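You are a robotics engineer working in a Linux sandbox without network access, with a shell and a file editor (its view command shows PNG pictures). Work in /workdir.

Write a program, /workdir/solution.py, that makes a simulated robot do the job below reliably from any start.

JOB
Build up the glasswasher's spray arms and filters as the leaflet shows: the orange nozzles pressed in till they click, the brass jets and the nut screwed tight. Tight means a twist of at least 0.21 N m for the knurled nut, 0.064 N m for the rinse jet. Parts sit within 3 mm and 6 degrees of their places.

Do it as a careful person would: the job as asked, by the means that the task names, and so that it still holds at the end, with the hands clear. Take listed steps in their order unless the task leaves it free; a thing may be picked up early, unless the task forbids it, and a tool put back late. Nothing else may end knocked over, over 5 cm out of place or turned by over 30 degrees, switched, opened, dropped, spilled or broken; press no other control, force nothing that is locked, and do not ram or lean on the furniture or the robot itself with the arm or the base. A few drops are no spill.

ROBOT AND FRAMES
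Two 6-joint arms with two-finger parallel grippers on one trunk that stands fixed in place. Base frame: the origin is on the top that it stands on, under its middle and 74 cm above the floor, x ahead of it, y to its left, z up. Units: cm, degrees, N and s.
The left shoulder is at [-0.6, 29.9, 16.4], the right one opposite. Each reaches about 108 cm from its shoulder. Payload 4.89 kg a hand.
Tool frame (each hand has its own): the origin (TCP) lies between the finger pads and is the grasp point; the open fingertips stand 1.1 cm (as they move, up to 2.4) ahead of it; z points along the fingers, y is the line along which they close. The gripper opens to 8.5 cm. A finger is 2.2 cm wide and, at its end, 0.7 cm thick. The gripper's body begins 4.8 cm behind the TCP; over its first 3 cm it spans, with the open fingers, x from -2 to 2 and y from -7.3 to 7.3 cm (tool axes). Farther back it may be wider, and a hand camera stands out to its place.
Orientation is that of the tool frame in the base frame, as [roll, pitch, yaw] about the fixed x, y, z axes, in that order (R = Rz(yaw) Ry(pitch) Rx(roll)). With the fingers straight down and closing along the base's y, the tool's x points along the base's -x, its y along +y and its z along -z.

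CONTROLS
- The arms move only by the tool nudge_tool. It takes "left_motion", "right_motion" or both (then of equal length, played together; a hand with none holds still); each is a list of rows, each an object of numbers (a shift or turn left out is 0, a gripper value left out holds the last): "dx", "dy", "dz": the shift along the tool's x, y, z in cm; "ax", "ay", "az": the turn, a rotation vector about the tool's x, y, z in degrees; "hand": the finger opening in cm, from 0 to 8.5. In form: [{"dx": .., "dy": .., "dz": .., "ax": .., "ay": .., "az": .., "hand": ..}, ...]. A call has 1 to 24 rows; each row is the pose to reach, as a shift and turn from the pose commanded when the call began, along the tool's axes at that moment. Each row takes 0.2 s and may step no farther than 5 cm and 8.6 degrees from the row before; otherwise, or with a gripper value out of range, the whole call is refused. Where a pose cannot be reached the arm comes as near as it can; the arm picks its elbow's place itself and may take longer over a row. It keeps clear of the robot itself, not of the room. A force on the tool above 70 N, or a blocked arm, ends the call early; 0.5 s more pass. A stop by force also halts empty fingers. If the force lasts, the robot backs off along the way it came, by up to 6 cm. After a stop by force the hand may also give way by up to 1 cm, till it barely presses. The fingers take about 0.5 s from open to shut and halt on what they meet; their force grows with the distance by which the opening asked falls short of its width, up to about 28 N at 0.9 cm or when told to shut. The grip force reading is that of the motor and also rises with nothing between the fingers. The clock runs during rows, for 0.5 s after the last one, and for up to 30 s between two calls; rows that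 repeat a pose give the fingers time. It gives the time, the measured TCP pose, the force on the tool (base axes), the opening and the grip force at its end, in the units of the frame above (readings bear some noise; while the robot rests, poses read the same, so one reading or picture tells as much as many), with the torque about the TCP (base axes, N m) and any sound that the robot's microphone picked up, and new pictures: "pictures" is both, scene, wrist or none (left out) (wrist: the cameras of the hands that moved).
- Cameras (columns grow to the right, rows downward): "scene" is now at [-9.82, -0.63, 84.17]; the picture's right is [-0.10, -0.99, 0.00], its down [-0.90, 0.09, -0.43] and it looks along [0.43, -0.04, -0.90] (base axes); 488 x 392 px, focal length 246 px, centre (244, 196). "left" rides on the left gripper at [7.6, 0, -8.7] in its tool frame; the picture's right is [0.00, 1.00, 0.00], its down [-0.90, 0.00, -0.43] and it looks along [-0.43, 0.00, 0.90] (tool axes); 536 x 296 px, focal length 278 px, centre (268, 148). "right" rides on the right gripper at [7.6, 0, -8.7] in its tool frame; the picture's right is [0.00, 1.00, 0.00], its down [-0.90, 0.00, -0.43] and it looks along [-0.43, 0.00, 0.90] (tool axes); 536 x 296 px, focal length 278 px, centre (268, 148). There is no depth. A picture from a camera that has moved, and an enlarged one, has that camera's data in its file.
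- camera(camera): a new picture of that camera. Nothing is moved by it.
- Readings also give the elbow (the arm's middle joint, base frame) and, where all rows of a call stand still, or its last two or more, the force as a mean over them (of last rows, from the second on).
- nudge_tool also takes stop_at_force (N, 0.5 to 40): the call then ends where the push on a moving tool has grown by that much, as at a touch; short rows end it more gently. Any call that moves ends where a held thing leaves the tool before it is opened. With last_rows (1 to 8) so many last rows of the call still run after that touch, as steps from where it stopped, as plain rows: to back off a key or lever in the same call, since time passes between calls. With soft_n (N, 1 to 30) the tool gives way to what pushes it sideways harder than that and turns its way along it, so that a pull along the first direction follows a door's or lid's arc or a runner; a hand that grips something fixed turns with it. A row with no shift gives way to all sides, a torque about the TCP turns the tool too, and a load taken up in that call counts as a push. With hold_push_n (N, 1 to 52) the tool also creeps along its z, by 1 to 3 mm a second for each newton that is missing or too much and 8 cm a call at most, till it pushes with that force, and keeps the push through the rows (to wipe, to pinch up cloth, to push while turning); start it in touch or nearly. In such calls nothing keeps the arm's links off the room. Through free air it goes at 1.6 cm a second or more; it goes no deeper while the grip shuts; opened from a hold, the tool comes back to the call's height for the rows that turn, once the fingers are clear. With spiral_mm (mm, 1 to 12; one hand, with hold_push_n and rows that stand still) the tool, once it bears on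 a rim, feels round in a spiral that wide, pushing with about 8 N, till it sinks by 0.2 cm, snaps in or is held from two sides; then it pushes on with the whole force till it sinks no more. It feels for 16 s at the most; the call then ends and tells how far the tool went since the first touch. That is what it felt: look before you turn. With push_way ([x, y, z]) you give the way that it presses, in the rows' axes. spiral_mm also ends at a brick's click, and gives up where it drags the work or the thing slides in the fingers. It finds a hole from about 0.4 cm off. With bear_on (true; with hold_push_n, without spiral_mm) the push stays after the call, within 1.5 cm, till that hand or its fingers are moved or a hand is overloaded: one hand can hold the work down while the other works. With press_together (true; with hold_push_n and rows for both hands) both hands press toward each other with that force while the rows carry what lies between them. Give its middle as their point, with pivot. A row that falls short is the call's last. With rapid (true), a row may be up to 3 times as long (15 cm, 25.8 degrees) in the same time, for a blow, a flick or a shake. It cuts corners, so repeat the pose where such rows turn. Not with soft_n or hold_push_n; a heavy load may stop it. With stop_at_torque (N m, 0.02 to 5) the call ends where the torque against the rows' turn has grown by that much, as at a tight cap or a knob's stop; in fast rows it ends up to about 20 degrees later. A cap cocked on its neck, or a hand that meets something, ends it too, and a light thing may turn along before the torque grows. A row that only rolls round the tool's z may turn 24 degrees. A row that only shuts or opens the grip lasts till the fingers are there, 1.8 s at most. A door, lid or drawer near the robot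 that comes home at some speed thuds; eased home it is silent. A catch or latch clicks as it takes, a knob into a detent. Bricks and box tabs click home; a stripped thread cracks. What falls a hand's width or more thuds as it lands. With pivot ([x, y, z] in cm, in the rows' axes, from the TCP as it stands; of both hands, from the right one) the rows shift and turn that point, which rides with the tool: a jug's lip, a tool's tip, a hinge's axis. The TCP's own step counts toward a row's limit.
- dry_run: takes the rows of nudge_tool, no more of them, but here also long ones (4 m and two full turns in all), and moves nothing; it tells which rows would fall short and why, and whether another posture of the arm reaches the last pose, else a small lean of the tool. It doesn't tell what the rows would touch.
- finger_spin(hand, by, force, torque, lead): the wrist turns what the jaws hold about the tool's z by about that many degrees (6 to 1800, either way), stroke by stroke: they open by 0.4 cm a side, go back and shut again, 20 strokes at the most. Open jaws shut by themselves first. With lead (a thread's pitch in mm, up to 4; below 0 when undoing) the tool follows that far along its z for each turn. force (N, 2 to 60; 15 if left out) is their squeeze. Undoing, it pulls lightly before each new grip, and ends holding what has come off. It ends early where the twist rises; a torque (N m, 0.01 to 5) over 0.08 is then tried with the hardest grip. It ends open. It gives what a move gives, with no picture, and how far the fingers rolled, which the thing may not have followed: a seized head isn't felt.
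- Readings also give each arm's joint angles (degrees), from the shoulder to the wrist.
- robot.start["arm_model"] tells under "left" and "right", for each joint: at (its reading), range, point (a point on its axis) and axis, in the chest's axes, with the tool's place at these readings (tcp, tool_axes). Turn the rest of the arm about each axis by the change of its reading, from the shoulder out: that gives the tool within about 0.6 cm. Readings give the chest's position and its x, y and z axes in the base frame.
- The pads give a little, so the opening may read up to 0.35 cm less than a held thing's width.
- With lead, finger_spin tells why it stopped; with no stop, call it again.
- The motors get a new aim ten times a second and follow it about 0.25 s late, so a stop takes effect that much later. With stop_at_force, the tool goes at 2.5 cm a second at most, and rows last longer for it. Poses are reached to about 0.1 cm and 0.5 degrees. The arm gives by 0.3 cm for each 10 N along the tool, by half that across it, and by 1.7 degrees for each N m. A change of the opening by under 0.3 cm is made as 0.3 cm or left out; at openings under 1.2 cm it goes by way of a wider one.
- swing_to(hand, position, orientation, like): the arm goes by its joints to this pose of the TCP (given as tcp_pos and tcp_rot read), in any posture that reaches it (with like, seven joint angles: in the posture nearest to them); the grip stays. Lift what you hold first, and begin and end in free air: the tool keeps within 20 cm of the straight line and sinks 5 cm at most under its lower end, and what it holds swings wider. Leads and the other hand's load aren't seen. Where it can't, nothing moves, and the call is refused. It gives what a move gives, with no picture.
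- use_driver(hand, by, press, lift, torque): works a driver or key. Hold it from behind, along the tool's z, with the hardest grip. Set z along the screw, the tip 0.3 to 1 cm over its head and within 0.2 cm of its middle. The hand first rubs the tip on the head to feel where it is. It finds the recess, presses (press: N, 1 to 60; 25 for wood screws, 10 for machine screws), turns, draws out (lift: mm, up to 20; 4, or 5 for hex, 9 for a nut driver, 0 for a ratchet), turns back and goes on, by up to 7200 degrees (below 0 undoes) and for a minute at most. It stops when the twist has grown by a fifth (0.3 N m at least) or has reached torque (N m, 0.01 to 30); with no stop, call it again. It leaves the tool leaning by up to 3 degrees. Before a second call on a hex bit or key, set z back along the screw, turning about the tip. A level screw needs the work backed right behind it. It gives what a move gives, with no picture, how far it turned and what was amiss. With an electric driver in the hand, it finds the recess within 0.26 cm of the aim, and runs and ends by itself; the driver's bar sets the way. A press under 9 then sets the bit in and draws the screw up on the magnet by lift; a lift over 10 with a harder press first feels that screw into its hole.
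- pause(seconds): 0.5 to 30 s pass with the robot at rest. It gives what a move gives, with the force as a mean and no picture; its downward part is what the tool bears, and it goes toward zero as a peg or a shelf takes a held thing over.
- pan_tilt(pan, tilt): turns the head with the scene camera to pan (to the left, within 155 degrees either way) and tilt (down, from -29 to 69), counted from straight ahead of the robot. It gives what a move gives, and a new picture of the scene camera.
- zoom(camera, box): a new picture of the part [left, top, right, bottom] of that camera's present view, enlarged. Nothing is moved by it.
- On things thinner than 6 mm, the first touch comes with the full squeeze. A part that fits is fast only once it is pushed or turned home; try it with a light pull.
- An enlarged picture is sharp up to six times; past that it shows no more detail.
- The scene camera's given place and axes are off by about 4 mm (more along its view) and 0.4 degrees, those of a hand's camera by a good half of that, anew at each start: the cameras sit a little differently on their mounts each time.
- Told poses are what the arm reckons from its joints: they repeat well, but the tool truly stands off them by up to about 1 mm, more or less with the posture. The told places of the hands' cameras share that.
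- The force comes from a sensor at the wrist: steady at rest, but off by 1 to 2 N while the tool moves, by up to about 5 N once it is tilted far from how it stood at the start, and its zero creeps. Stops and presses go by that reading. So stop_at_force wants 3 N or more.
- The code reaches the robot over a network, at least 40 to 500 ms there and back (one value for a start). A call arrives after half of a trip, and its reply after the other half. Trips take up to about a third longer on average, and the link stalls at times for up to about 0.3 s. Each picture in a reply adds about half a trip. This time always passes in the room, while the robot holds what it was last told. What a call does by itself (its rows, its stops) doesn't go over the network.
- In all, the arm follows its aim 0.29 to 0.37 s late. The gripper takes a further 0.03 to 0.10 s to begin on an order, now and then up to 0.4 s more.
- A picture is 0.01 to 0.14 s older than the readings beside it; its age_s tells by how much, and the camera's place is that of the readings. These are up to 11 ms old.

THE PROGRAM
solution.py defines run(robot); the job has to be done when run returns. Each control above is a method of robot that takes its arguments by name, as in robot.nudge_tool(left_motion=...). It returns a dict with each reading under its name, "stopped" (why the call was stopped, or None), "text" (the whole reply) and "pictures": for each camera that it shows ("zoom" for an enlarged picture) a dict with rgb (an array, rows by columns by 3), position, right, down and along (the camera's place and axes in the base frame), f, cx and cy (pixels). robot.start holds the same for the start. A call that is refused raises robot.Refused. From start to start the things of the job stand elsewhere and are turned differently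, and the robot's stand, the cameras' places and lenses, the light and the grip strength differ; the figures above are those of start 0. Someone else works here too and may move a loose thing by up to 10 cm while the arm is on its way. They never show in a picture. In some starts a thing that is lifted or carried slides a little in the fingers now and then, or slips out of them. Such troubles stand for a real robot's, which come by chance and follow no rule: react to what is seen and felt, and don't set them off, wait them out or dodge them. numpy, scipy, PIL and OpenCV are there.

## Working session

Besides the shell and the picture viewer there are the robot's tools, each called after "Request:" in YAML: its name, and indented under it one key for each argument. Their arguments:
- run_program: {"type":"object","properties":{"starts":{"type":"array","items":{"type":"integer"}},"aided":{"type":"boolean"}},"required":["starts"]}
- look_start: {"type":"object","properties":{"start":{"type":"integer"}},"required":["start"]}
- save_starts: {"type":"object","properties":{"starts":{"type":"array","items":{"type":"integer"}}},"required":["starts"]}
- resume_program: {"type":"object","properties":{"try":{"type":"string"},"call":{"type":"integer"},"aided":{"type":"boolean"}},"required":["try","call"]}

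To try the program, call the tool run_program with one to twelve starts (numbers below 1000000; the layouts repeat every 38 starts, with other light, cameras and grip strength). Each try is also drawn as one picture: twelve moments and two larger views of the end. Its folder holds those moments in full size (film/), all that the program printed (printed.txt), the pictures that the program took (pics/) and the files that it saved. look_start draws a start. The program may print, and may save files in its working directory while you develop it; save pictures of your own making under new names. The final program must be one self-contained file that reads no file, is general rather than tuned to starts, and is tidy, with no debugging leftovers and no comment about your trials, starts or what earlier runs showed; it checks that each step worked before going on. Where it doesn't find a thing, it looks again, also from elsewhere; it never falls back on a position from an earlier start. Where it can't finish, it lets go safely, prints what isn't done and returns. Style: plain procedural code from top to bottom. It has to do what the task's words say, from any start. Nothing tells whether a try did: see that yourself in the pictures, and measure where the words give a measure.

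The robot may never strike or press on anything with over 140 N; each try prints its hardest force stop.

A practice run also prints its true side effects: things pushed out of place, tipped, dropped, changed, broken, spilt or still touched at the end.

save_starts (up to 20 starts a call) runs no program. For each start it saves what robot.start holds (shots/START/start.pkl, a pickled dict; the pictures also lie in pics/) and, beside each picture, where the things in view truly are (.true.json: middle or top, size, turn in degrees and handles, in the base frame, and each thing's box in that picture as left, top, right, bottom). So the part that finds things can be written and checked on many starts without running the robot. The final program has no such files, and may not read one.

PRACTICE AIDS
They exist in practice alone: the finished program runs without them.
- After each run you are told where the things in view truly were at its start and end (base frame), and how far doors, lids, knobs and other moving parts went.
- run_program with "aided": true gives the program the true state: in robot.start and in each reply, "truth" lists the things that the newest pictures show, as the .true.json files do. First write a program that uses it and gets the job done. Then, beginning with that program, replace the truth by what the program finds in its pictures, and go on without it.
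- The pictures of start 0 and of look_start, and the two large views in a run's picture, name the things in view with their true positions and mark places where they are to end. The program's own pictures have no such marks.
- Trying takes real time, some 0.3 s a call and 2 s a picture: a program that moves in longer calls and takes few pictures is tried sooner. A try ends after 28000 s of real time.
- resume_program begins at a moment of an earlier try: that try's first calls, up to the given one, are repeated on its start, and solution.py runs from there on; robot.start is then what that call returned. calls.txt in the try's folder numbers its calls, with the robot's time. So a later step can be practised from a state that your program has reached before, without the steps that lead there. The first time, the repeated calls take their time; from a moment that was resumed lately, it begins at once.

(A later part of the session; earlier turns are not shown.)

View /workdir/tmp/m.png

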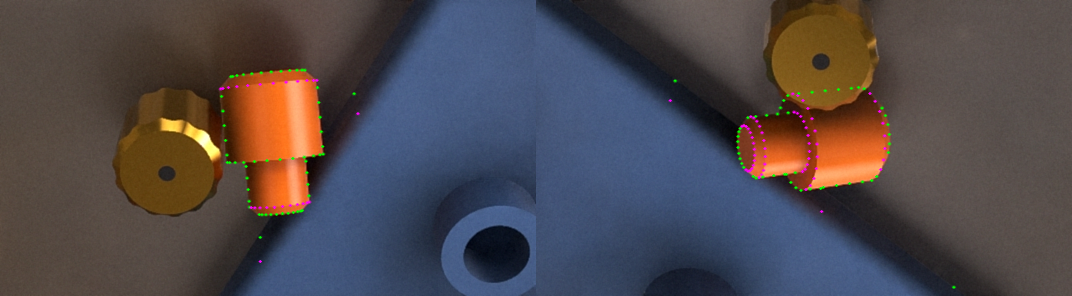

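```bash
cd /workdir; ls; ls dev; wc -l dev/*.py; cat dev/mk.sh; cat dev/p1_model.py
```

```text
__pycache__
dev
pics
runs
shots
solution.py
start0
tmp
build.sh
dbg.py
dims.py
last.py
lib0.py
meas.py
mk.sh
mont.py
ortho.py
p1_model.py
p2_motion.py
p3_camera.py
p4_vision.py
p5_find.py
p6_plan.py
p7_job.py
t1.py
t2.py
t3.py
t4.py
t5.py
t6.py
t7.py
t8.py
t9.py
vis.py
   39 dev/dbg.py
   44 dev/dims.py
    9 dev/last.py
   88 dev/lib0.py
   15 dev/meas.py
   17 dev/mont.py
   19 dev/ortho.py
  332 dev/p1_model.py
  134 dev/p2_motion.py
   95 dev/p3_camera.py
  217 dev/p4_vision.py
  259 dev/p5_find.py
  202 dev/p6_plan.py
  223 dev/p7_job.py
   17 dev/t1.py
   42 dev/t2.py
   17 dev/t3.py
   20 dev/t4.py
   19 dev/t5.py
   27 dev/t6.py
   47 dev/t7.py
    9 dev/t8.py
   11 dev/t9.py
   36 dev/vis.py
 1938 total
#!/bin/bash
# usage: mk.sh runfile [state.pkl]
cd /workdir/dev; cat p1_model.py dbg.py p2_motion.py p3_camera.py p4_vision.py p5_find.py p6_plan.py p7_job.py $1 > ../solution.py
cd ..; if [ -n "$2" ]; then echo "STATE='$(base64 -w0 $2)'" >> solution.py; fi; python3 -m py_compile solution.py
"""Build up the glasswasher's spray arms and filters as the leaflet shows.

The head camera finds the parts and the hand cameras measure them, both by fitting
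edge models. Every move is planned clear of what was found. Units: cm, degrees, N.
Poses are 4 x 4 matrices; a part's z axis points up when it is in its place.
"""
import itertools

import cv2
import numpy as np
from scipy import ndimage
from scipy.optimize import linear_sum_assignment
from scipy.spatial.transform import Rotation

RANDOM = np.random.default_rng(0)
READ = {}      # the latest readings
AIM = {}       # hand -> the pose last commanded
LENS = {}      # camera -> correction of its told pose
WORLD = {}     # name -> {"kind", "pose"} of all that has been found
HELD = {}      # hand -> (name, pose in the tool's frame)
SEATED = set() # the names of the parts that are in their places
TRIES = {}     # name -> setbacks so far


# ---------------------------------------------------------------- poses

def shift(x=0.0, y=0.0, z=0.0):
    pose = np.eye(4)
    pose[:3, 3] = x, y, z
    return pose


def turn(axis, degrees):
    i, j = {"x": (1, 2), "y": (2, 0), "z": (0, 1)}[axis]
    c, s = np.cos(np.radians(degrees)), np.sin(np.radians(degrees))
    pose = np.eye(4)
    pose[i, i], pose[i, j], pose[j, i], pose[j, j] = c, -s, s, c
    return pose


def from_twist(twist):
    """The pose of a shift and a rotation vector."""
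    pose = shift(*twist[:3])
    pose[:3, :3] = Rotation.from_rotvec(twist[3:], degrees=True).as_matrix()
    return pose


def to_twist(pose):
    return np.r_[pose[:3, 3], Rotation.from_matrix(pose[:3, :3]).as_rotvec(degrees=True)]


def inverse(pose):
    result = np.eye(4)
    result[:3, :3] = pose[:3, :3].T
    result[:3, 3] = -pose[:3, 3] @ pose[:3, :3]
    return result


def carry(pose, points):
    return np.asarray(points, float) @ pose[:3, :3].T + pose[:3, 3]


def length(vectors):
    return np.linalg.norm(vectors, axis=-1)


def angle(a, b):
    return np.degrees(np.arccos(np.clip(a @ b / length(a) / length(b), -1, 1)))


def heading(vector):
    return np.degrees(np.arctan2(vector[1], vector[0]))


def downward(yaw=0.0, tilt=0.0):
    """Fingers down; a tilt above zero leans the gripper's body toward its camera's side."""
    return turn("z", yaw) @ turn("y", 180 - tilt)


# ---------------------------------------------------------------- shapes

def box(low, high, pose=np.eye(4)):
    """A solid is (pose, half sizes, ring radius); a box has a ring radius below zero."""
    low, high = np.array(low, float), np.array(high, float)
    return pose @ shift(*(low + high) / 2), (high - low) / 2, -1.0


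def tube(outer, inner, low, high, x=0.0, y=0.0, pose=np.eye(4)):
    inner = inner or -outer
    half = np.array([(outer - inner) / 2, 1e3, (high - low) / 2])
    return pose @ shift(x, y, (low + high) / 2), half, (outer + inner) / 2


def placed(solids, pose):
    return [(pose @ own, half, ring) for own, half, ring in solids]


def packed(solids):
    poses, halves, rings = (np.array(column) for column in zip(*solids))
    return np.linalg.inv(poses)[:, :3].astype("f4"), halves.astype("f4"), rings.astype("f4")


def distances(points, pack):
    """Signed distance from each point to the nearest solid."""
    inverses, halves, rings = pack
    local = inverses[:, :, :3] @ points.T.astype("f4") + inverses[:, :, 3:]
    round_ = rings >= 0
    local[round_, 0] = np.hypot(local[round_, 0], local[round_, 1]) - rings[round_, None]
    over = np.abs(local) - halves[:, :, None]
    return (np.sqrt((np.maximum(over, 0) ** 2).sum(1)) + np.minimum(over.max(1), 0)).min(0)


def sweep(profile, x=0.0, y=0.0, core=(0.0, 0.0), pose=np.eye(4)):
    """A profile of (radius, height), led round a point or round a rectangle of half sizes core.

    It runs upward on outer walls; its two ends only give the slopes of the outermost faces.
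    """
    return np.array(profile, float), np.array(core, float), pose @ shift(x, y)


def hole_profile(radius, top):
    return [(radius + 1, top), (radius, top), (radius, top - 1)]


def round_shape(profile, tubes):
    """A turned part, from its visible profile and its tubes (outer, inner, low, high)."""
    tubes = np.array(tubes, float)
    return dict(sweeps=[sweep(profile)], solids=[tube(*one) for one in tubes], tubes=tubes,
                radius=tubes[:, 0].max(), low=tubes[:, 2].min(), high=tubes[:, 3].max())


def ring_shape(outer, inner, height, c=0.05, d=0.1):
    loop = [(inner + d, 0), (outer - c, 0), (outer, c), (outer, height - c), (outer - c, height),
            (inner + d, height), (inner, height - d), (inner, d)]
    return round_shape(loop + loop[:2], [(outer, inner, 0, height)])


def plug_shape(head, c, peg, depth, d, dot):
    profile = [(0, -depth), (peg - d, -depth), (peg, d - depth), (peg, 0), (head, 0), (head, 1.4 - c),
               (head - c, 1.4), (0, 1.4)]
    shape = round_shape(profile, [(head, 0, 0, 1.4), (peg, 0, -depth, 0)])
    shape["sweeps"].append(sweep([(0.5, 1.4), (dot, 1.4), (0, 1.4)]))
    return shape


def arm_shape(half_width, thick, hub, hub_half, corner, holes, bore):
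    sweeps = [sweep([(0, 0), (1.0, 0), (1.0, thick), (0, thick)], core=(11.0, half_width - 1.0)),
              sweep([(corner, thick - 1), (corner, hub), (0, hub)], core=(hub_half - corner, half_width - corner)),
              sweep(hole_profile(0.02, hub), core=(0.78, 0.78))]
    sweeps += [sweep(hole_profile(bore, thick), x) for x in holes]
    solids = [box((-12, -half_width, 0), (12, half_width, thick)),
              box((-hub_half, -half_width, 0), (hub_half, half_width, hub))]
    return dict(sweeps=sweeps, solids=solids, radius=half_width, low=0.0, high=hub, holes=holes, thick=thick)


BOARD_TOP, PLATE_TOP, HUB_TOP, SQUARE_TOP, THREAD_TOP = 1.2, 3.4, 5.4, 13.0, 15.4
CUP_SEAT, PIPE_SEAT = (-5.2, 9.5), (-6.6, -11.5)
SOCKETS = ([(-10.7, 12.0 - 4.8 * i) for i in range(6)]
           + [(x, y) for x in (-10.0, -4.5) for y in (-19.0, -24.5)])
TRAY = box((-15, 38, -3), (14, 70, 3))     # beside the board, with tarts on it
LEAFLET_FACE = shift(-9.65) @ turn("y", 27)

SHAPES = {
    "board": dict(
        sweeps=[sweep([(0, 0.15), (0.1, 0.15), (0.1, BOARD_TOP - 0.2), (0, BOARD_TOP - 0.2)], core=(13.9, 35.9))],
        solids=[box((-14, -36, 0), (14, 36, BOARD_TOP)), tube(0.8, 0, 0, 2.8, 9.0, -17.8)]
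        + [tube(0.9, 0, 0, 2.2, x, y) for x, y in SOCKETS]),
    "leaflet": dict(
        sweeps=[sweep([(0.1, -0.3), (0.1, 0), (0, 0)], -14.85, core=(14.75, 20.9),
                      pose=LEAFLET_FACE @ turn("y", 90) @ turn("x", 180))],
        solids=[box((0, -21, -3), (9, 21, 29.7), LEAFLET_FACE), box((3, -21, -3), (10, 21, 24))]),
    "plate": dict(
        sweeps=[sweep([(1.5, 0), (1.5, PLATE_TOP - 0.05), (0, PLATE_TOP)], core=(7.5, 12.5)),
                sweep(hole_profile(2.49, PLATE_TOP - 0.02), *CUP_SEAT),
                sweep(hole_profile(1.27, PLATE_TOP - 0.02), *PIPE_SEAT),
                sweep([(3, PLATE_TOP), (2.39, PLATE_TOP), (2.39, HUB_TOP - 0.15), (2.24, HUB_TOP), (0, HUB_TOP)]),
                sweep([(1, HUB_TOP), (0.02, HUB_TOP), (0.02, SQUARE_TOP - 0.3), (-0.16, SQUARE_TOP),
                       (-0.5, SQUARE_TOP)], core=(0.76, 0.76)),
                sweep([(0.6, SQUARE_TOP), (0.38, SQUARE_TOP), (0.38, THREAD_TOP - 0.28), (0.27, THREAD_TOP),
                       (0, THREAD_TOP)])],
        solids=[box((-9, -14, 0), (9, 14, PLATE_TOP)), tube(2.4, 0, 0, HUB_TOP),
                box((-0.75, -0.75, 0), (0.75, 0.75, SQUARE_TOP - 0.1)), tube(0.4, 0, 0, THREAD_TOP)]),
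    "overflow pipe": ring_shape(1.2, 0.86, 9.0, 0.12, 0.01),
    "filter cup": round_shape([(0, 0), (2.15, 0), (2.4, 0.25), (2.4, 0.7), (2.4, 3.2), (2.4, 3.8), (2.19, 3.8),
                               (2.035, 3.65), (2.035, 1)], [(2.4, 2.035, 0, 3.8), (2.4, 0, 0, 0.3)]),
    "fine sieve": round_shape([(0, 0), (1.75, 0), (2.0, 0.25), (2.0, 0.6), (0.65, 0.6), (0.65, 4.05), (0.5, 4.2),
                               (0, 4.2)], [(2.0, 0, 0, 0.6), (0.65, 0, 0, 4.2)]),
    "bearing ring": ring_shape(2.1, 1.165, 1.0),
    "wash arm": arm_shape(1.5, 1.6, 2.4, 1.88, 0.6, (-10.7, -7.6, -4.5, 4.5, 7.6, 10.7), 0.5),
    "wash nozzle": plug_shape(0.8, 0.185, 0.5, 0.9, 0.13, 0.27),
    "spacer sleeve": ring_shape(1.645, 1.17, 2.2),
    "rinse arm": arm_shape(1.2, 1.4, 2.0, 1.7, 0.4, (-10.5, -5.8, 5.8, 10.5), 0.39),
    "thrust washer": ring_shape(1.4, 0.44, 1.0),
    "knurled nut": round_shape([(0, 0.63), (1.56, 0.63), (1.56, 1.82), (1.48, 1.9), (0.425, 1.9), (0.425, 1)],
                               [(1.56, 0.425, 0.63, 1.9), (1.1, 0.425, 0, 0.63)]),
    "rinse jet": plug_shape(0.87, 0.12, 0.38, 0.5, 0.1, 0.14),
}


# ---------------------------------------------------------------- the robot's body

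SIDE = {"left": -1, "right": 1}
OTHER = {"left": "right", "right": "left"}
JOINT_LOW = np.array([-165, -90, 8, -60, 10, -170])
JOINT_HIGH = np.array([165, 105, 161, 265, 165, 170])
PARKED = np.array([40.0, -35, 70, 35, 90, 40])
CAMERA = shift(7.6, 0, -8.7) @ turn("y", -25.5) @ turn("z", 90)
ROOM = [box((-40, -90, -9), (90, 90, 0)),                     # the table
        box((66, -90, 0), (90, 90, 120)),                     # the window
        box((18, -90, 0), (90, -59, 120)),                    # the shelf
        box((40, 48, 0), (90, 90, 30)),                       # the next job's things
        tube(5.5, 0, 0, 10), box((0, -2.7, 7), (7.7, 2.7, 10.5)),
        tube(2.0, 0, 0, 80, pose=shift(0, 0, 10) @ turn("y", -11)),
        tube(7.6, 0, 0, 23, 6, 42), tube(7.6, 0, 0, 23, 6, -42)]


def arm_frames(hand, q):
    """Frames at the shoulder, the elbow, the first wrist joint and the tool."""
    side = SIDE[hand]
    shoulder = shift(6, -42 * side, 16.4) @ turn("z", side * q[0]) @ turn("y", q[1])
    elbow = shoulder @ shift(z=42.5) @ turn("y", q[2])
    wrist = elbow @ shift(z=39.2) @ turn("y", -q[3])
    tool = (wrist @ shift(10, 13.4 * side) @ turn("x", side * (90 - q[4])) @ turn("y", 180)
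            @ turn("z", side * q[5]) @ shift(z=24.2))
    return shoulder, elbow, wrist, tool


def joints_for(hand, tool):
    """The joint angles that reach a pose with the elbow up, or None."""
    side = SIDE[hand]
    wrist = carry(tool, (0, 0, -24.2)) - (6, -42 * side, 16.4)
    radius = length(wrist[:2])
    if radius < 16:
        return None
    swing = heading(wrist) - side * np.degrees(np.arcsin(13.4 / radius))
    m = turn("z", -swing) @ tool @ turn("y", 180)
    pitch, roll, spin = np.degrees([np.arctan2(m[0, 2], m[2, 2]), np.arcsin(np.clip(-m[1, 2], -1, 1)),
                                    np.arctan2(m[1, 0], m[1, 1])])
    x, _, z = carry(turn("z", -swing), wrist) - carry(turn("y", pitch), (10, 0, 0))
    bend = (x * x + z * z - 42.5 ** 2 - 39.2 ** 2) / (2 * 42.5 * 39.2)
    if abs(bend) > 1:
        return None
    elbow = np.degrees(np.arccos(bend))
    lift = np.degrees(np.arctan2(x, z) - np.arctan2(39.2 * np.sqrt(1 - bend ** 2), 42.5 + 39.2 * bend))
    q = np.array([side * swing, lift, elbow, lift + elbow - pitch, 90 - side * roll, -side * spin])
    return q if (q > JOINT_LOW).all() and (q < JOINT_HIGH).all() else None


def joints_now(hand):
    return np.delete(READ[hand + "_joint angles"], 2)


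def tool_now(hand):
    pose = shift(*READ[hand + "_tcp_pos"])
    pose[:3, :3] = Rotation.from_euler("xyz", READ[hand + "_tcp_rot"], degrees=True).as_matrix()
    return pose


def fingertip(opening):
    """How far the fingertips stand ahead of the TCP."""
    return np.sqrt(5.75 ** 2 - (opening / 2 - 0.55) ** 2) - 3.3


def finger_solids(opening):
    tip, half = fingertip(opening), opening / 2
    finger = [box((-1.1, half, tip - 1.3), (1.1, half + 0.7, tip)),
              box((-1.3, half, tip - 6), (1.3, half + 1.5, tip - 1.3))]
    return finger + placed(finger, turn("z", 180))


def hand_balls(opening):
    """Balls (x, y, z, radius with a margin) that cover the gripper, in the tool's frame."""
    tip, half = fingertip(opening), opening / 2
    balls = [(x, half + y, tip - z, 0.04) for x in (-1.1, -0.37, 0.37, 1.1)
             for y, z in ((0, 0), (0.7, 0), (0, 0.7), (0.7, 0.7), (1.4, 1.4), (0, 1.6), (1.4, 2.5), (0, 2.7),
                          (1.4, 3.6))]
    balls += [(0, half + 1.3, tip - 5.1, 2.0), (0, 5.0 + half / 5, -5.6, 2.2), (0, 4.8 + half / 5, -7.8, 2.2),
              (0, (half + 6) / 2, -4.3, 2.0), (0, 1.1, -6.9, 2.2), (0, 2.8, -6.9, 2.2), (0, 1.8, -9.2, 2.7),
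              (-4.1, 0.6, -9.8, 2.2), (-4.1, 0.6, -11.4, 2.2)]
    balls += [(x, -y, z, r) for x, y, z, r in balls]
    balls += [(7.9, 0, -10.3, 3.0), (5, 0, -12, 2.0), (0, 0, -12, 4.4), (0, 0, -15, 4.6), (0, 0, -18.5, 5.0),
              (0, 0, -22, 5.2), (0, 0, -26, 5.4)]
    return np.array(balls)


def arm_balls(hand, q):
    """Balls over the forearm and the wrist, and the upper arm as a solid."""
    side = SIDE[hand]
    shoulder, elbow, wrist, _ = arm_frames(hand, q)
    centres = np.r_[carry(elbow, [(0, 0, z) for z in (0, 7, 14, 21, 27, 33, 39)]),
                    carry(wrist, [(0, 6.5 * side, 0), (-2, 13.4 * side, 0), (4, 13.4 * side, 0)])]
    upper = [tube(5.4, 0, 0, 42.5, 0, 13.8 * side, shoulder),
             tube(6.2, 0, 0, 21, pose=shoulder @ turn("x", -90 * side))]
    return np.c_[centres, np.full(len(centres), 5.6)], upper


def moved_balls(pose, balls):
    return np.c_[carry(pose, balls[:, :3]), balls[:, 3]]


def part_balls(kind):
    shape = SHAPES[kind]
    if "holes" in shape:
        return np.array([(x, 0, 1.2, 1.8) for x in np.linspace(-11, 11, 12)])
    return np.array([(outer * np.cos(a), outer * np.sin(a), z, 0.0) for outer, _, low, high in shape["tubes"]
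                     for a in np.arange(12) * np.pi / 6 for z in np.linspace(low, high, int(high - low) // 2 + 2)])


def obstacles(hand, without=(), idle=PARKED):
    """All that this hand and its arm must keep clear of, with the other arm at the angles idle."""
    solids = list(ROOM)
    skipped = set(without) | {name for name, _ in HELD.values()}
    for name, thing in WORLD.items():
        if name not in skipped:
            solids += placed(SHAPES[thing["kind"]]["solids"], thing["pose"])
    if "board" in WORLD:
        solids += placed([TRAY], WORLD["board"]["pose"])
    shoulder, elbow, _, tool = arm_frames(OTHER[hand], idle)
    solids += arm_balls(OTHER[hand], idle)[1] + [tube(6, 0, -6, 45, pose=elbow), tube(10, 0, -30, 2, pose=tool)]
    return packed(solids)


def clearance(hand, tool, balls, pack, q=None):
    """The least gap round the gripper's balls and its arm at a pose; below zero where it won't do."""
    q = joints_for(hand, tool) if q is None else q
    if q is None:
        return -99.0
    arm, upper = arm_balls(hand, q)
    gripper = moved_balls(tool, balls)
    every = np.r_[gripper, arm]
    return min((distances(every[:, :3], pack) - every[:, 3]).min(),
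               (distances(gripper[:, :3], packed(upper)) - gripper[:, 3]).min() - 0.5)
```

```bash
cd /workdir; cat dev/p2_motion.py dev/p3_camera.py dev/dbg.py
```

```text
# ---------------------------------------------------------------- moving

class Setback(Exception):
    """A step did not go as planned and has to be tried afresh."""


def note(reply):
    READ.update(reply)
    return reply


def opening_now(hand):
    return float(np.clip(READ[hand + "_gripper_width"], 0, 8.5))


def send(robot, hand, poses, opening=None, **options):
    """One call of the arm through these poses."""
    back = inverse(AIM[hand])
    rows = [dict(zip(("dx", "dy", "dz", "ax", "ay", "az"), map(float, to_twist(back @ pose)))) for pose in poses]
    if opening is not None:
        rows[0]["hand"] = float(opening)
    reply = note(robot.nudge_tool(**{hand + "_motion": rows}, **options))
    gave_way = reply["stopped"] or "hold_push_n" in options or "soft_n" in options
    AIM[hand] = tool_now(hand) if gave_way else poses[-1]
    trace(hand, poses, opening, options, reply)  #D
    return reply


def line(start, end, step=4.0):
    twist = to_twist(inverse(start) @ end)
    count = int(max(length(twist[:3]) / step, length(twist[3:]) / 7.0)) + 1
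    return [start @ from_twist(twist * (i + 1) / count) for i in range(count)]


def follow(robot, hand, poses, opening=None):
    """Move through free air, and keep the commanded pose in step with the readings."""
    poses = poses + poses[-1:]
    for first in range(0, len(poses), 24):
        reply = send(robot, hand, poses[first:first + 24], opening)
        if reply["stopped"]:
            raise Setback("a move was stopped: %s" % reply["stopped"])
    error = to_twist(inverse(AIM[hand]) @ tool_now(hand))
    AIM[hand] = AIM[hand] @ from_twist(0.6 * error)
    return error


def slide(robot, hand, goal, step=4.0, opening=None):
    return follow(robot, hand, line(AIM[hand], goal, step), opening)


def line_up(robot, hand, goal):
    """Come to a nearby pose as exactly as the arm can: it ignores very small steps."""
    for _ in range(3):
        error = follow(robot, hand, line(AIM[hand], shift(z=0.4) @ goal) + [goal, goal])
        if length(error[:3]) < 0.06 and length(error[3:]) < 0.3:
            break


def joint_path(hand, start, end, fineness=1):
    count = int(np.abs(end - start).max() / 7.0) + 1
    while True:
        poses = [arm_frames(hand, q)[3] for q in np.linspace(start, end, count + 1)]
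        worst = max(max(length(a[:3, 3] - b[:3, 3]) / 4.5,
                        np.degrees(np.arccos(min(1, (np.sum(a[:3, :3] * b[:3, :3]) - 1) / 2))) / 7.8)
                    for a, b in zip(poses, poses[1:]))
        if worst <= 1:
            return np.linspace(start, end, count * fineness + 1)[1:]
        count = int(count * worst) + 1


def carried_balls(hand, opening):
    balls = hand_balls(opening)
    if hand in HELD:
        name, in_hand = HELD[hand]
        balls = np.r_[balls, moved_balls(in_hand, part_balls(WORLD[name]["kind"]))]
    return balls


def route(hand, goal):
    """Joint angles of way points to the goal, as low and direct as there is room for."""
    balls, pack = carried_balls(hand, opening_now(hand)), obstacles(hand, idle=joints_now(OTHER[hand]))
    ends = [joints_now(hand), goal]
    tools = [arm_frames(hand, q)[3] for q in ends]
    gaps = [clearance(hand, tool, balls, pack, q) for tool, q in zip(tools, ends)]

    def free(start, end):
        for q in RANDOM.permutation(joint_path(hand, start, end, 3)):
            tool = arm_frames(hand, q)[3]
            wanted = min(1.5, *(gap - 0.2 + 0.15 * length(tool[:3, 3] - near[:3, 3]) for gap, near in zip(gaps, tools)))
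            if clearance(hand, tool, balls, pack, q) < wanted:
                return False
        return True

    lowest = min(tool[2, 3] for tool in tools)
    for attempt in range(400):
        height = lowest + (3 * attempt if attempt < 9 else RANDOM.uniform(0, 32))
        stray = 0 if attempt < 9 else min(8.0, attempt / 10)
        ways = [shift(*RANDOM.normal(0, stray, 2), max(0, height - tool[2, 3])) @ tool for tool in tools]
        ways = [joints_for(hand, way) if length(way[:3, 3] - tool[:3, 3]) > 0.1 else q
                for way, tool, q in zip(ways, tools, ends)]
        if attempt >= 9 and attempt % 2:
            middle = shift(RANDOM.uniform(18, 42), RANDOM.uniform(-30, 30), max(height, 18))
            ways.insert(1, joints_for(hand, middle @ downward(RANDOM.uniform(-180, 180))))
        ways = ends[:1] + [q for q in ways if q is not None] + ends[1:]
        legs = [(a, b) for a, b in zip(ways, ways[1:]) if np.abs(a - b).max() > 0]
        if all(free(a, b) for a, b in legs):
            return legs
    raise Setback("no free way for the %s arm" % hand)


def swing(robot, hand, goal):
    poses = [arm_frames(hand, q)[3] for a, b in route(hand, goal) for q in joint_path(hand, a, b)]
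    follow(robot, hand, line(AIM[hand], poses[0]) + poses[1:])
    if np.abs(joints_now(hand) - goal).max() > 8:
        raise Setback("the %s arm fell short" % hand)


def park(robot, hand):
    if np.abs(joints_now(hand) - PARKED).max() > 8:
        swing(robot, hand, PARKED)


def travel(robot, hand, goal):
    park(robot, OTHER[hand])
    q = joints_for(hand, goal)
    if q is None:
        raise Setback("a pose is out of reach")
    swing(robot, hand, q)


def set_fingers(robot, hand, opening):
    send(robot, hand, [AIM[hand]] * 2, opening)


# ---------------------------------------------------------------- taking pictures

def as_view(picture, camera):
    pose = shift(*picture["position"])
    pose[:3, :3] = np.column_stack([picture["right"], picture["down"], picture["along"]])
    return dict(rgb=np.asarray(picture["rgb"], "f4"), told=pose, camera=camera, f=picture["f"],
                centre=np.array([picture["cx"], picture["cy"]]) - 0.5)


def eye_pose(view):
    return view["told"] @ LENS.get(view["camera"], np.eye(4))


def project(view, points):
    seen = carry(inverse(eye_pose(view)), points)
    return view["centre"] + view["f"] * seen[..., :2] / np.maximum(seen[..., 2:], 0.1)


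def at_height(view, pixels, height):
    """Where the rays through these pixels meet a level plane."""
    eye = eye_pose(view)
    flat = (np.asarray(pixels, float) - view["centre"]) / view["f"]
    rays = flat @ eye[:3, :2].T + eye[:3, 2]
    return eye[:3, 3] + rays * (height - eye[2, 3]) / np.minimum(rays[..., 2:], -1e-3)


def enlarge(robot, camera, box_):
    picture = robot.zoom(camera=camera, box=[float(v) for v in box_])["pictures"]["zoom"]
    return as_view(picture, camera)


def close_up(robot, hand, point, radius):
    """A hand camera's picture of all within a radius of a point."""
    whole = READ["wide"][hand]
    seen = carry(inverse(tool_now(hand) @ CAMERA @ LENS.get(hand, np.eye(4))), point)
    size = np.array(whole["rgb"].shape[1::-1])
    half = size / 2 * np.clip(2 * whole["f"] * radius / seen[2] / size[1], 1 / 6, 1)
    middle = np.clip(size / 2 + whole["f"] * seen[:2] / seen[2], half, size - half)
    view = enlarge(robot, hand, np.r_[middle - half, middle + half])
    view["blockers"] = placed(finger_solids(opening_now(hand)), tool_now(hand))
    return view


def overview(robot):
    """The table from the head, pieced together from enlarged pictures, with both arms out of the way."""
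    for hand in SIDE:
        park(robot, hand)
    whole = as_view(note(robot.pan_tilt(pan=0, tilt=66))["pictures"]["scene"], "scene")
    size = np.array(whole["rgb"].shape[1::-1])
    corners = project(whole, [(x, y, 0) for x in (6, 64) for y in (-52, 46)])
    low, high = np.maximum(corners.min(0), 0).astype(int), np.minimum(corners.max(0), size).astype(int)
    tile = size // 6
    centre = (whole["centre"] + 0.5 - low) * 6 - 0.5
    columns, rows = np.meshgrid(*(np.arange(n, dtype="f4") for n in (high - low) * 6))
    total, weights = np.zeros(rows.shape + (3,), "f4"), np.full(rows.shape, 1e-6, "f4")
    counts = np.ceil((high - low) / (tile - 3)).astype(int)
    for left in np.linspace(low[0], high[0] - tile[0], counts[0]).astype(int):
        for top in np.linspace(low[1], high[1] - tile[1], counts[1]).astype(int):
            piece = enlarge(robot, "scene", (left, top, left + tile[0], top + tile[1]))
            small = whole["rgb"][top:top + tile[1], left:left + tile[0]]
            ratios = (small + 1) / (cv2.resize(piece["rgb"], tuple(tile), interpolation=cv2.INTER_AREA) + 1)
            scale = piece["f"] / whole["f"] / 6
            u, v = ((grid - c) * scale + own for grid, c, own in zip((columns, rows), centre, piece["centre"]))
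            weight = np.clip(np.minimum(np.minimum(u, size[0] - 1 - u), np.minimum(v, size[1] - 1 - v)), 0, 20)
            shown = cv2.remap(piece["rgb"], u.astype("f4"), v.astype("f4"), cv2.INTER_LINEAR)
            total += shown * np.median(ratios, (0, 1)) * weight[..., None]
            weights += weight
    return dict(whole, rgb=total / weights[..., None], f=whole["f"] * 6, centre=centre, whole=whole)


def looking_at(point, yaw, tilt, distance):
    """The tool's pose that has a point in the middle of its camera's picture."""
    return shift(*point) @ downward(yaw, tilt) @ shift(*-carry(CAMERA, (0, 0, distance)))


def viewpoints(hand, point, name=None, distance=19.0):
    """Two free poses from which the hand's camera sees a point from well apart, or none."""
    balls, pack = carried_balls(hand, opening_now(hand)), obstacles(hand)
    sight = obstacles(hand, without=[name])
    options = []
    for tilt, extra in ((0, 0), (0, 6), (-20, 3), (20, 3), (35, 6)):
        for yaw in range(0, 360, 20):
            tool = looking_at(point, yaw, tilt, distance + extra)
            if clearance(hand, tool, balls, pack) < 1.0:
                continue
            eye, q = (tool @ CAMERA)[:3, 3], joints_for(hand, tool)
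            ray = np.linspace(point + (0, 0, 0.8), eye, 20)[2:]
            hidden = min(distances(ray, sight).min(), distances(ray, packed(arm_balls(hand, q)[1])).min()) < 0.8
            cost = abs(tilt) / 20 + extra / 6 + abs(q[5]) / 120 + 4 * hidden
            options.append((cost, tool, eye - point))
    pairs = [(a[0] + b[0] + max(0, 36 - angle(a[2], b[2])) / 4, a[1], b[1])
             for i, a in enumerate(options) for b in options[:i] if angle(a[2], b[2]) > 15]
    return min(pairs, key=lambda pair: pair[0], default=(99, None, None))
import builtins, pickle, time, json
def log(*a):
    builtins.print('[%.0f]'%READ.get('clock',0),*a,file=open('log.txt','a'))
def rd(x,n=2): return np.round(np.asarray(x,float),n).tolist()
def trace(hand,poses,opening,options,reply):
    ex=[l for l in extra(reply) if 'the commanded pose now lies' not in l]
    if ex or (reply['stopped'] and 'as much as was asked' not in reply['stopped']): log('   send',hand,len(poses),opening,options,'|',(reply['stopped'] or '')[:90],ex)
def keep(name,obj):
    def small(o):
        if isinstance(o,dict): return {k:(np.clip(v,0,255).astype('u1') if k=='rgb' and o.get('camera')!='scene' else v.astype('f2') if k=='rgb' else small(v)) for k,v in o.items() if k not in('cache',)}
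        if isinstance(o,list): return [small(v) for v in o]
        return o
    pickle.dump(small(obj),open(name+'.pkl','wb'))
STATE=None; CALLS=[0]; TRUTH={}
class Counted:
    def __init__(s,r): s.r=r; s.start=r.start; s.Refused=r.Refused
    def __getattr__(s,n):
        def call(**k):
            CALLS[0]+=1; out=getattr(s.r,n)(**k)
            if 'truth' in out: TRUTH['now']=out['truth']
            if n in('finger_spin',): log('   ',n,k,extra(out))
            return out
        return call
def extra(reply): return [l for l in reply['text'].split('\n') if not l.startswith(('left_','right_','chest','head','clock','left joints','right joints'))]
def checkpoint(tag):
    log('== CHECKPOINT',CALLS[0],tag)
    wide={h:dict(v,rgb=np.zeros(v['rgb'].shape[:2]+(0,),'f4'),cache={}) for h,v in READ['wide'].items()}
    pickle.dump(dict(WORLD=WORLD,LENS=LENS,AIM=AIM,HELD=HELD,TRIES=TRIES,SEATED=SEATED,wide=wide,calls=CALLS[0],READ={k:v for k,v in READ.items() if k.startswith(('left','right'))}),open('state_%d.pkl'%CALLS[0],'wb'))
def restore(robot):
    if STATE is None: return False
    import base64; S=pickle.loads(base64.b64decode(STATE))
    for k in('WORLD','LENS','AIM','HELD','TRIES','READ','SEATED'): globals()[k].update(S[k])
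    note(robot.start); READ['wide']=S['wide']; CALLS[0]=S['calls']; return True
def truth_of(kind,near):
    T=[t for t in TRUTH.get('now',[]) if t['name']==kind]
    if not T: return None
    t=min(T,key=lambda t:length(t['centre']-near)); return t['centre'],t['tilt'],t['yaw']
def keepfit(views,kind,pose,spread,reach,blockers,best):
    if best[1]<.7 and 'clock' in READ: keep('fit_%04d'%READ['clock'],dict(views=views,kind=kind,pose=pose,spread=spread,reach=reach,blockers=blockers,best=best[0],lens=LENS))
```

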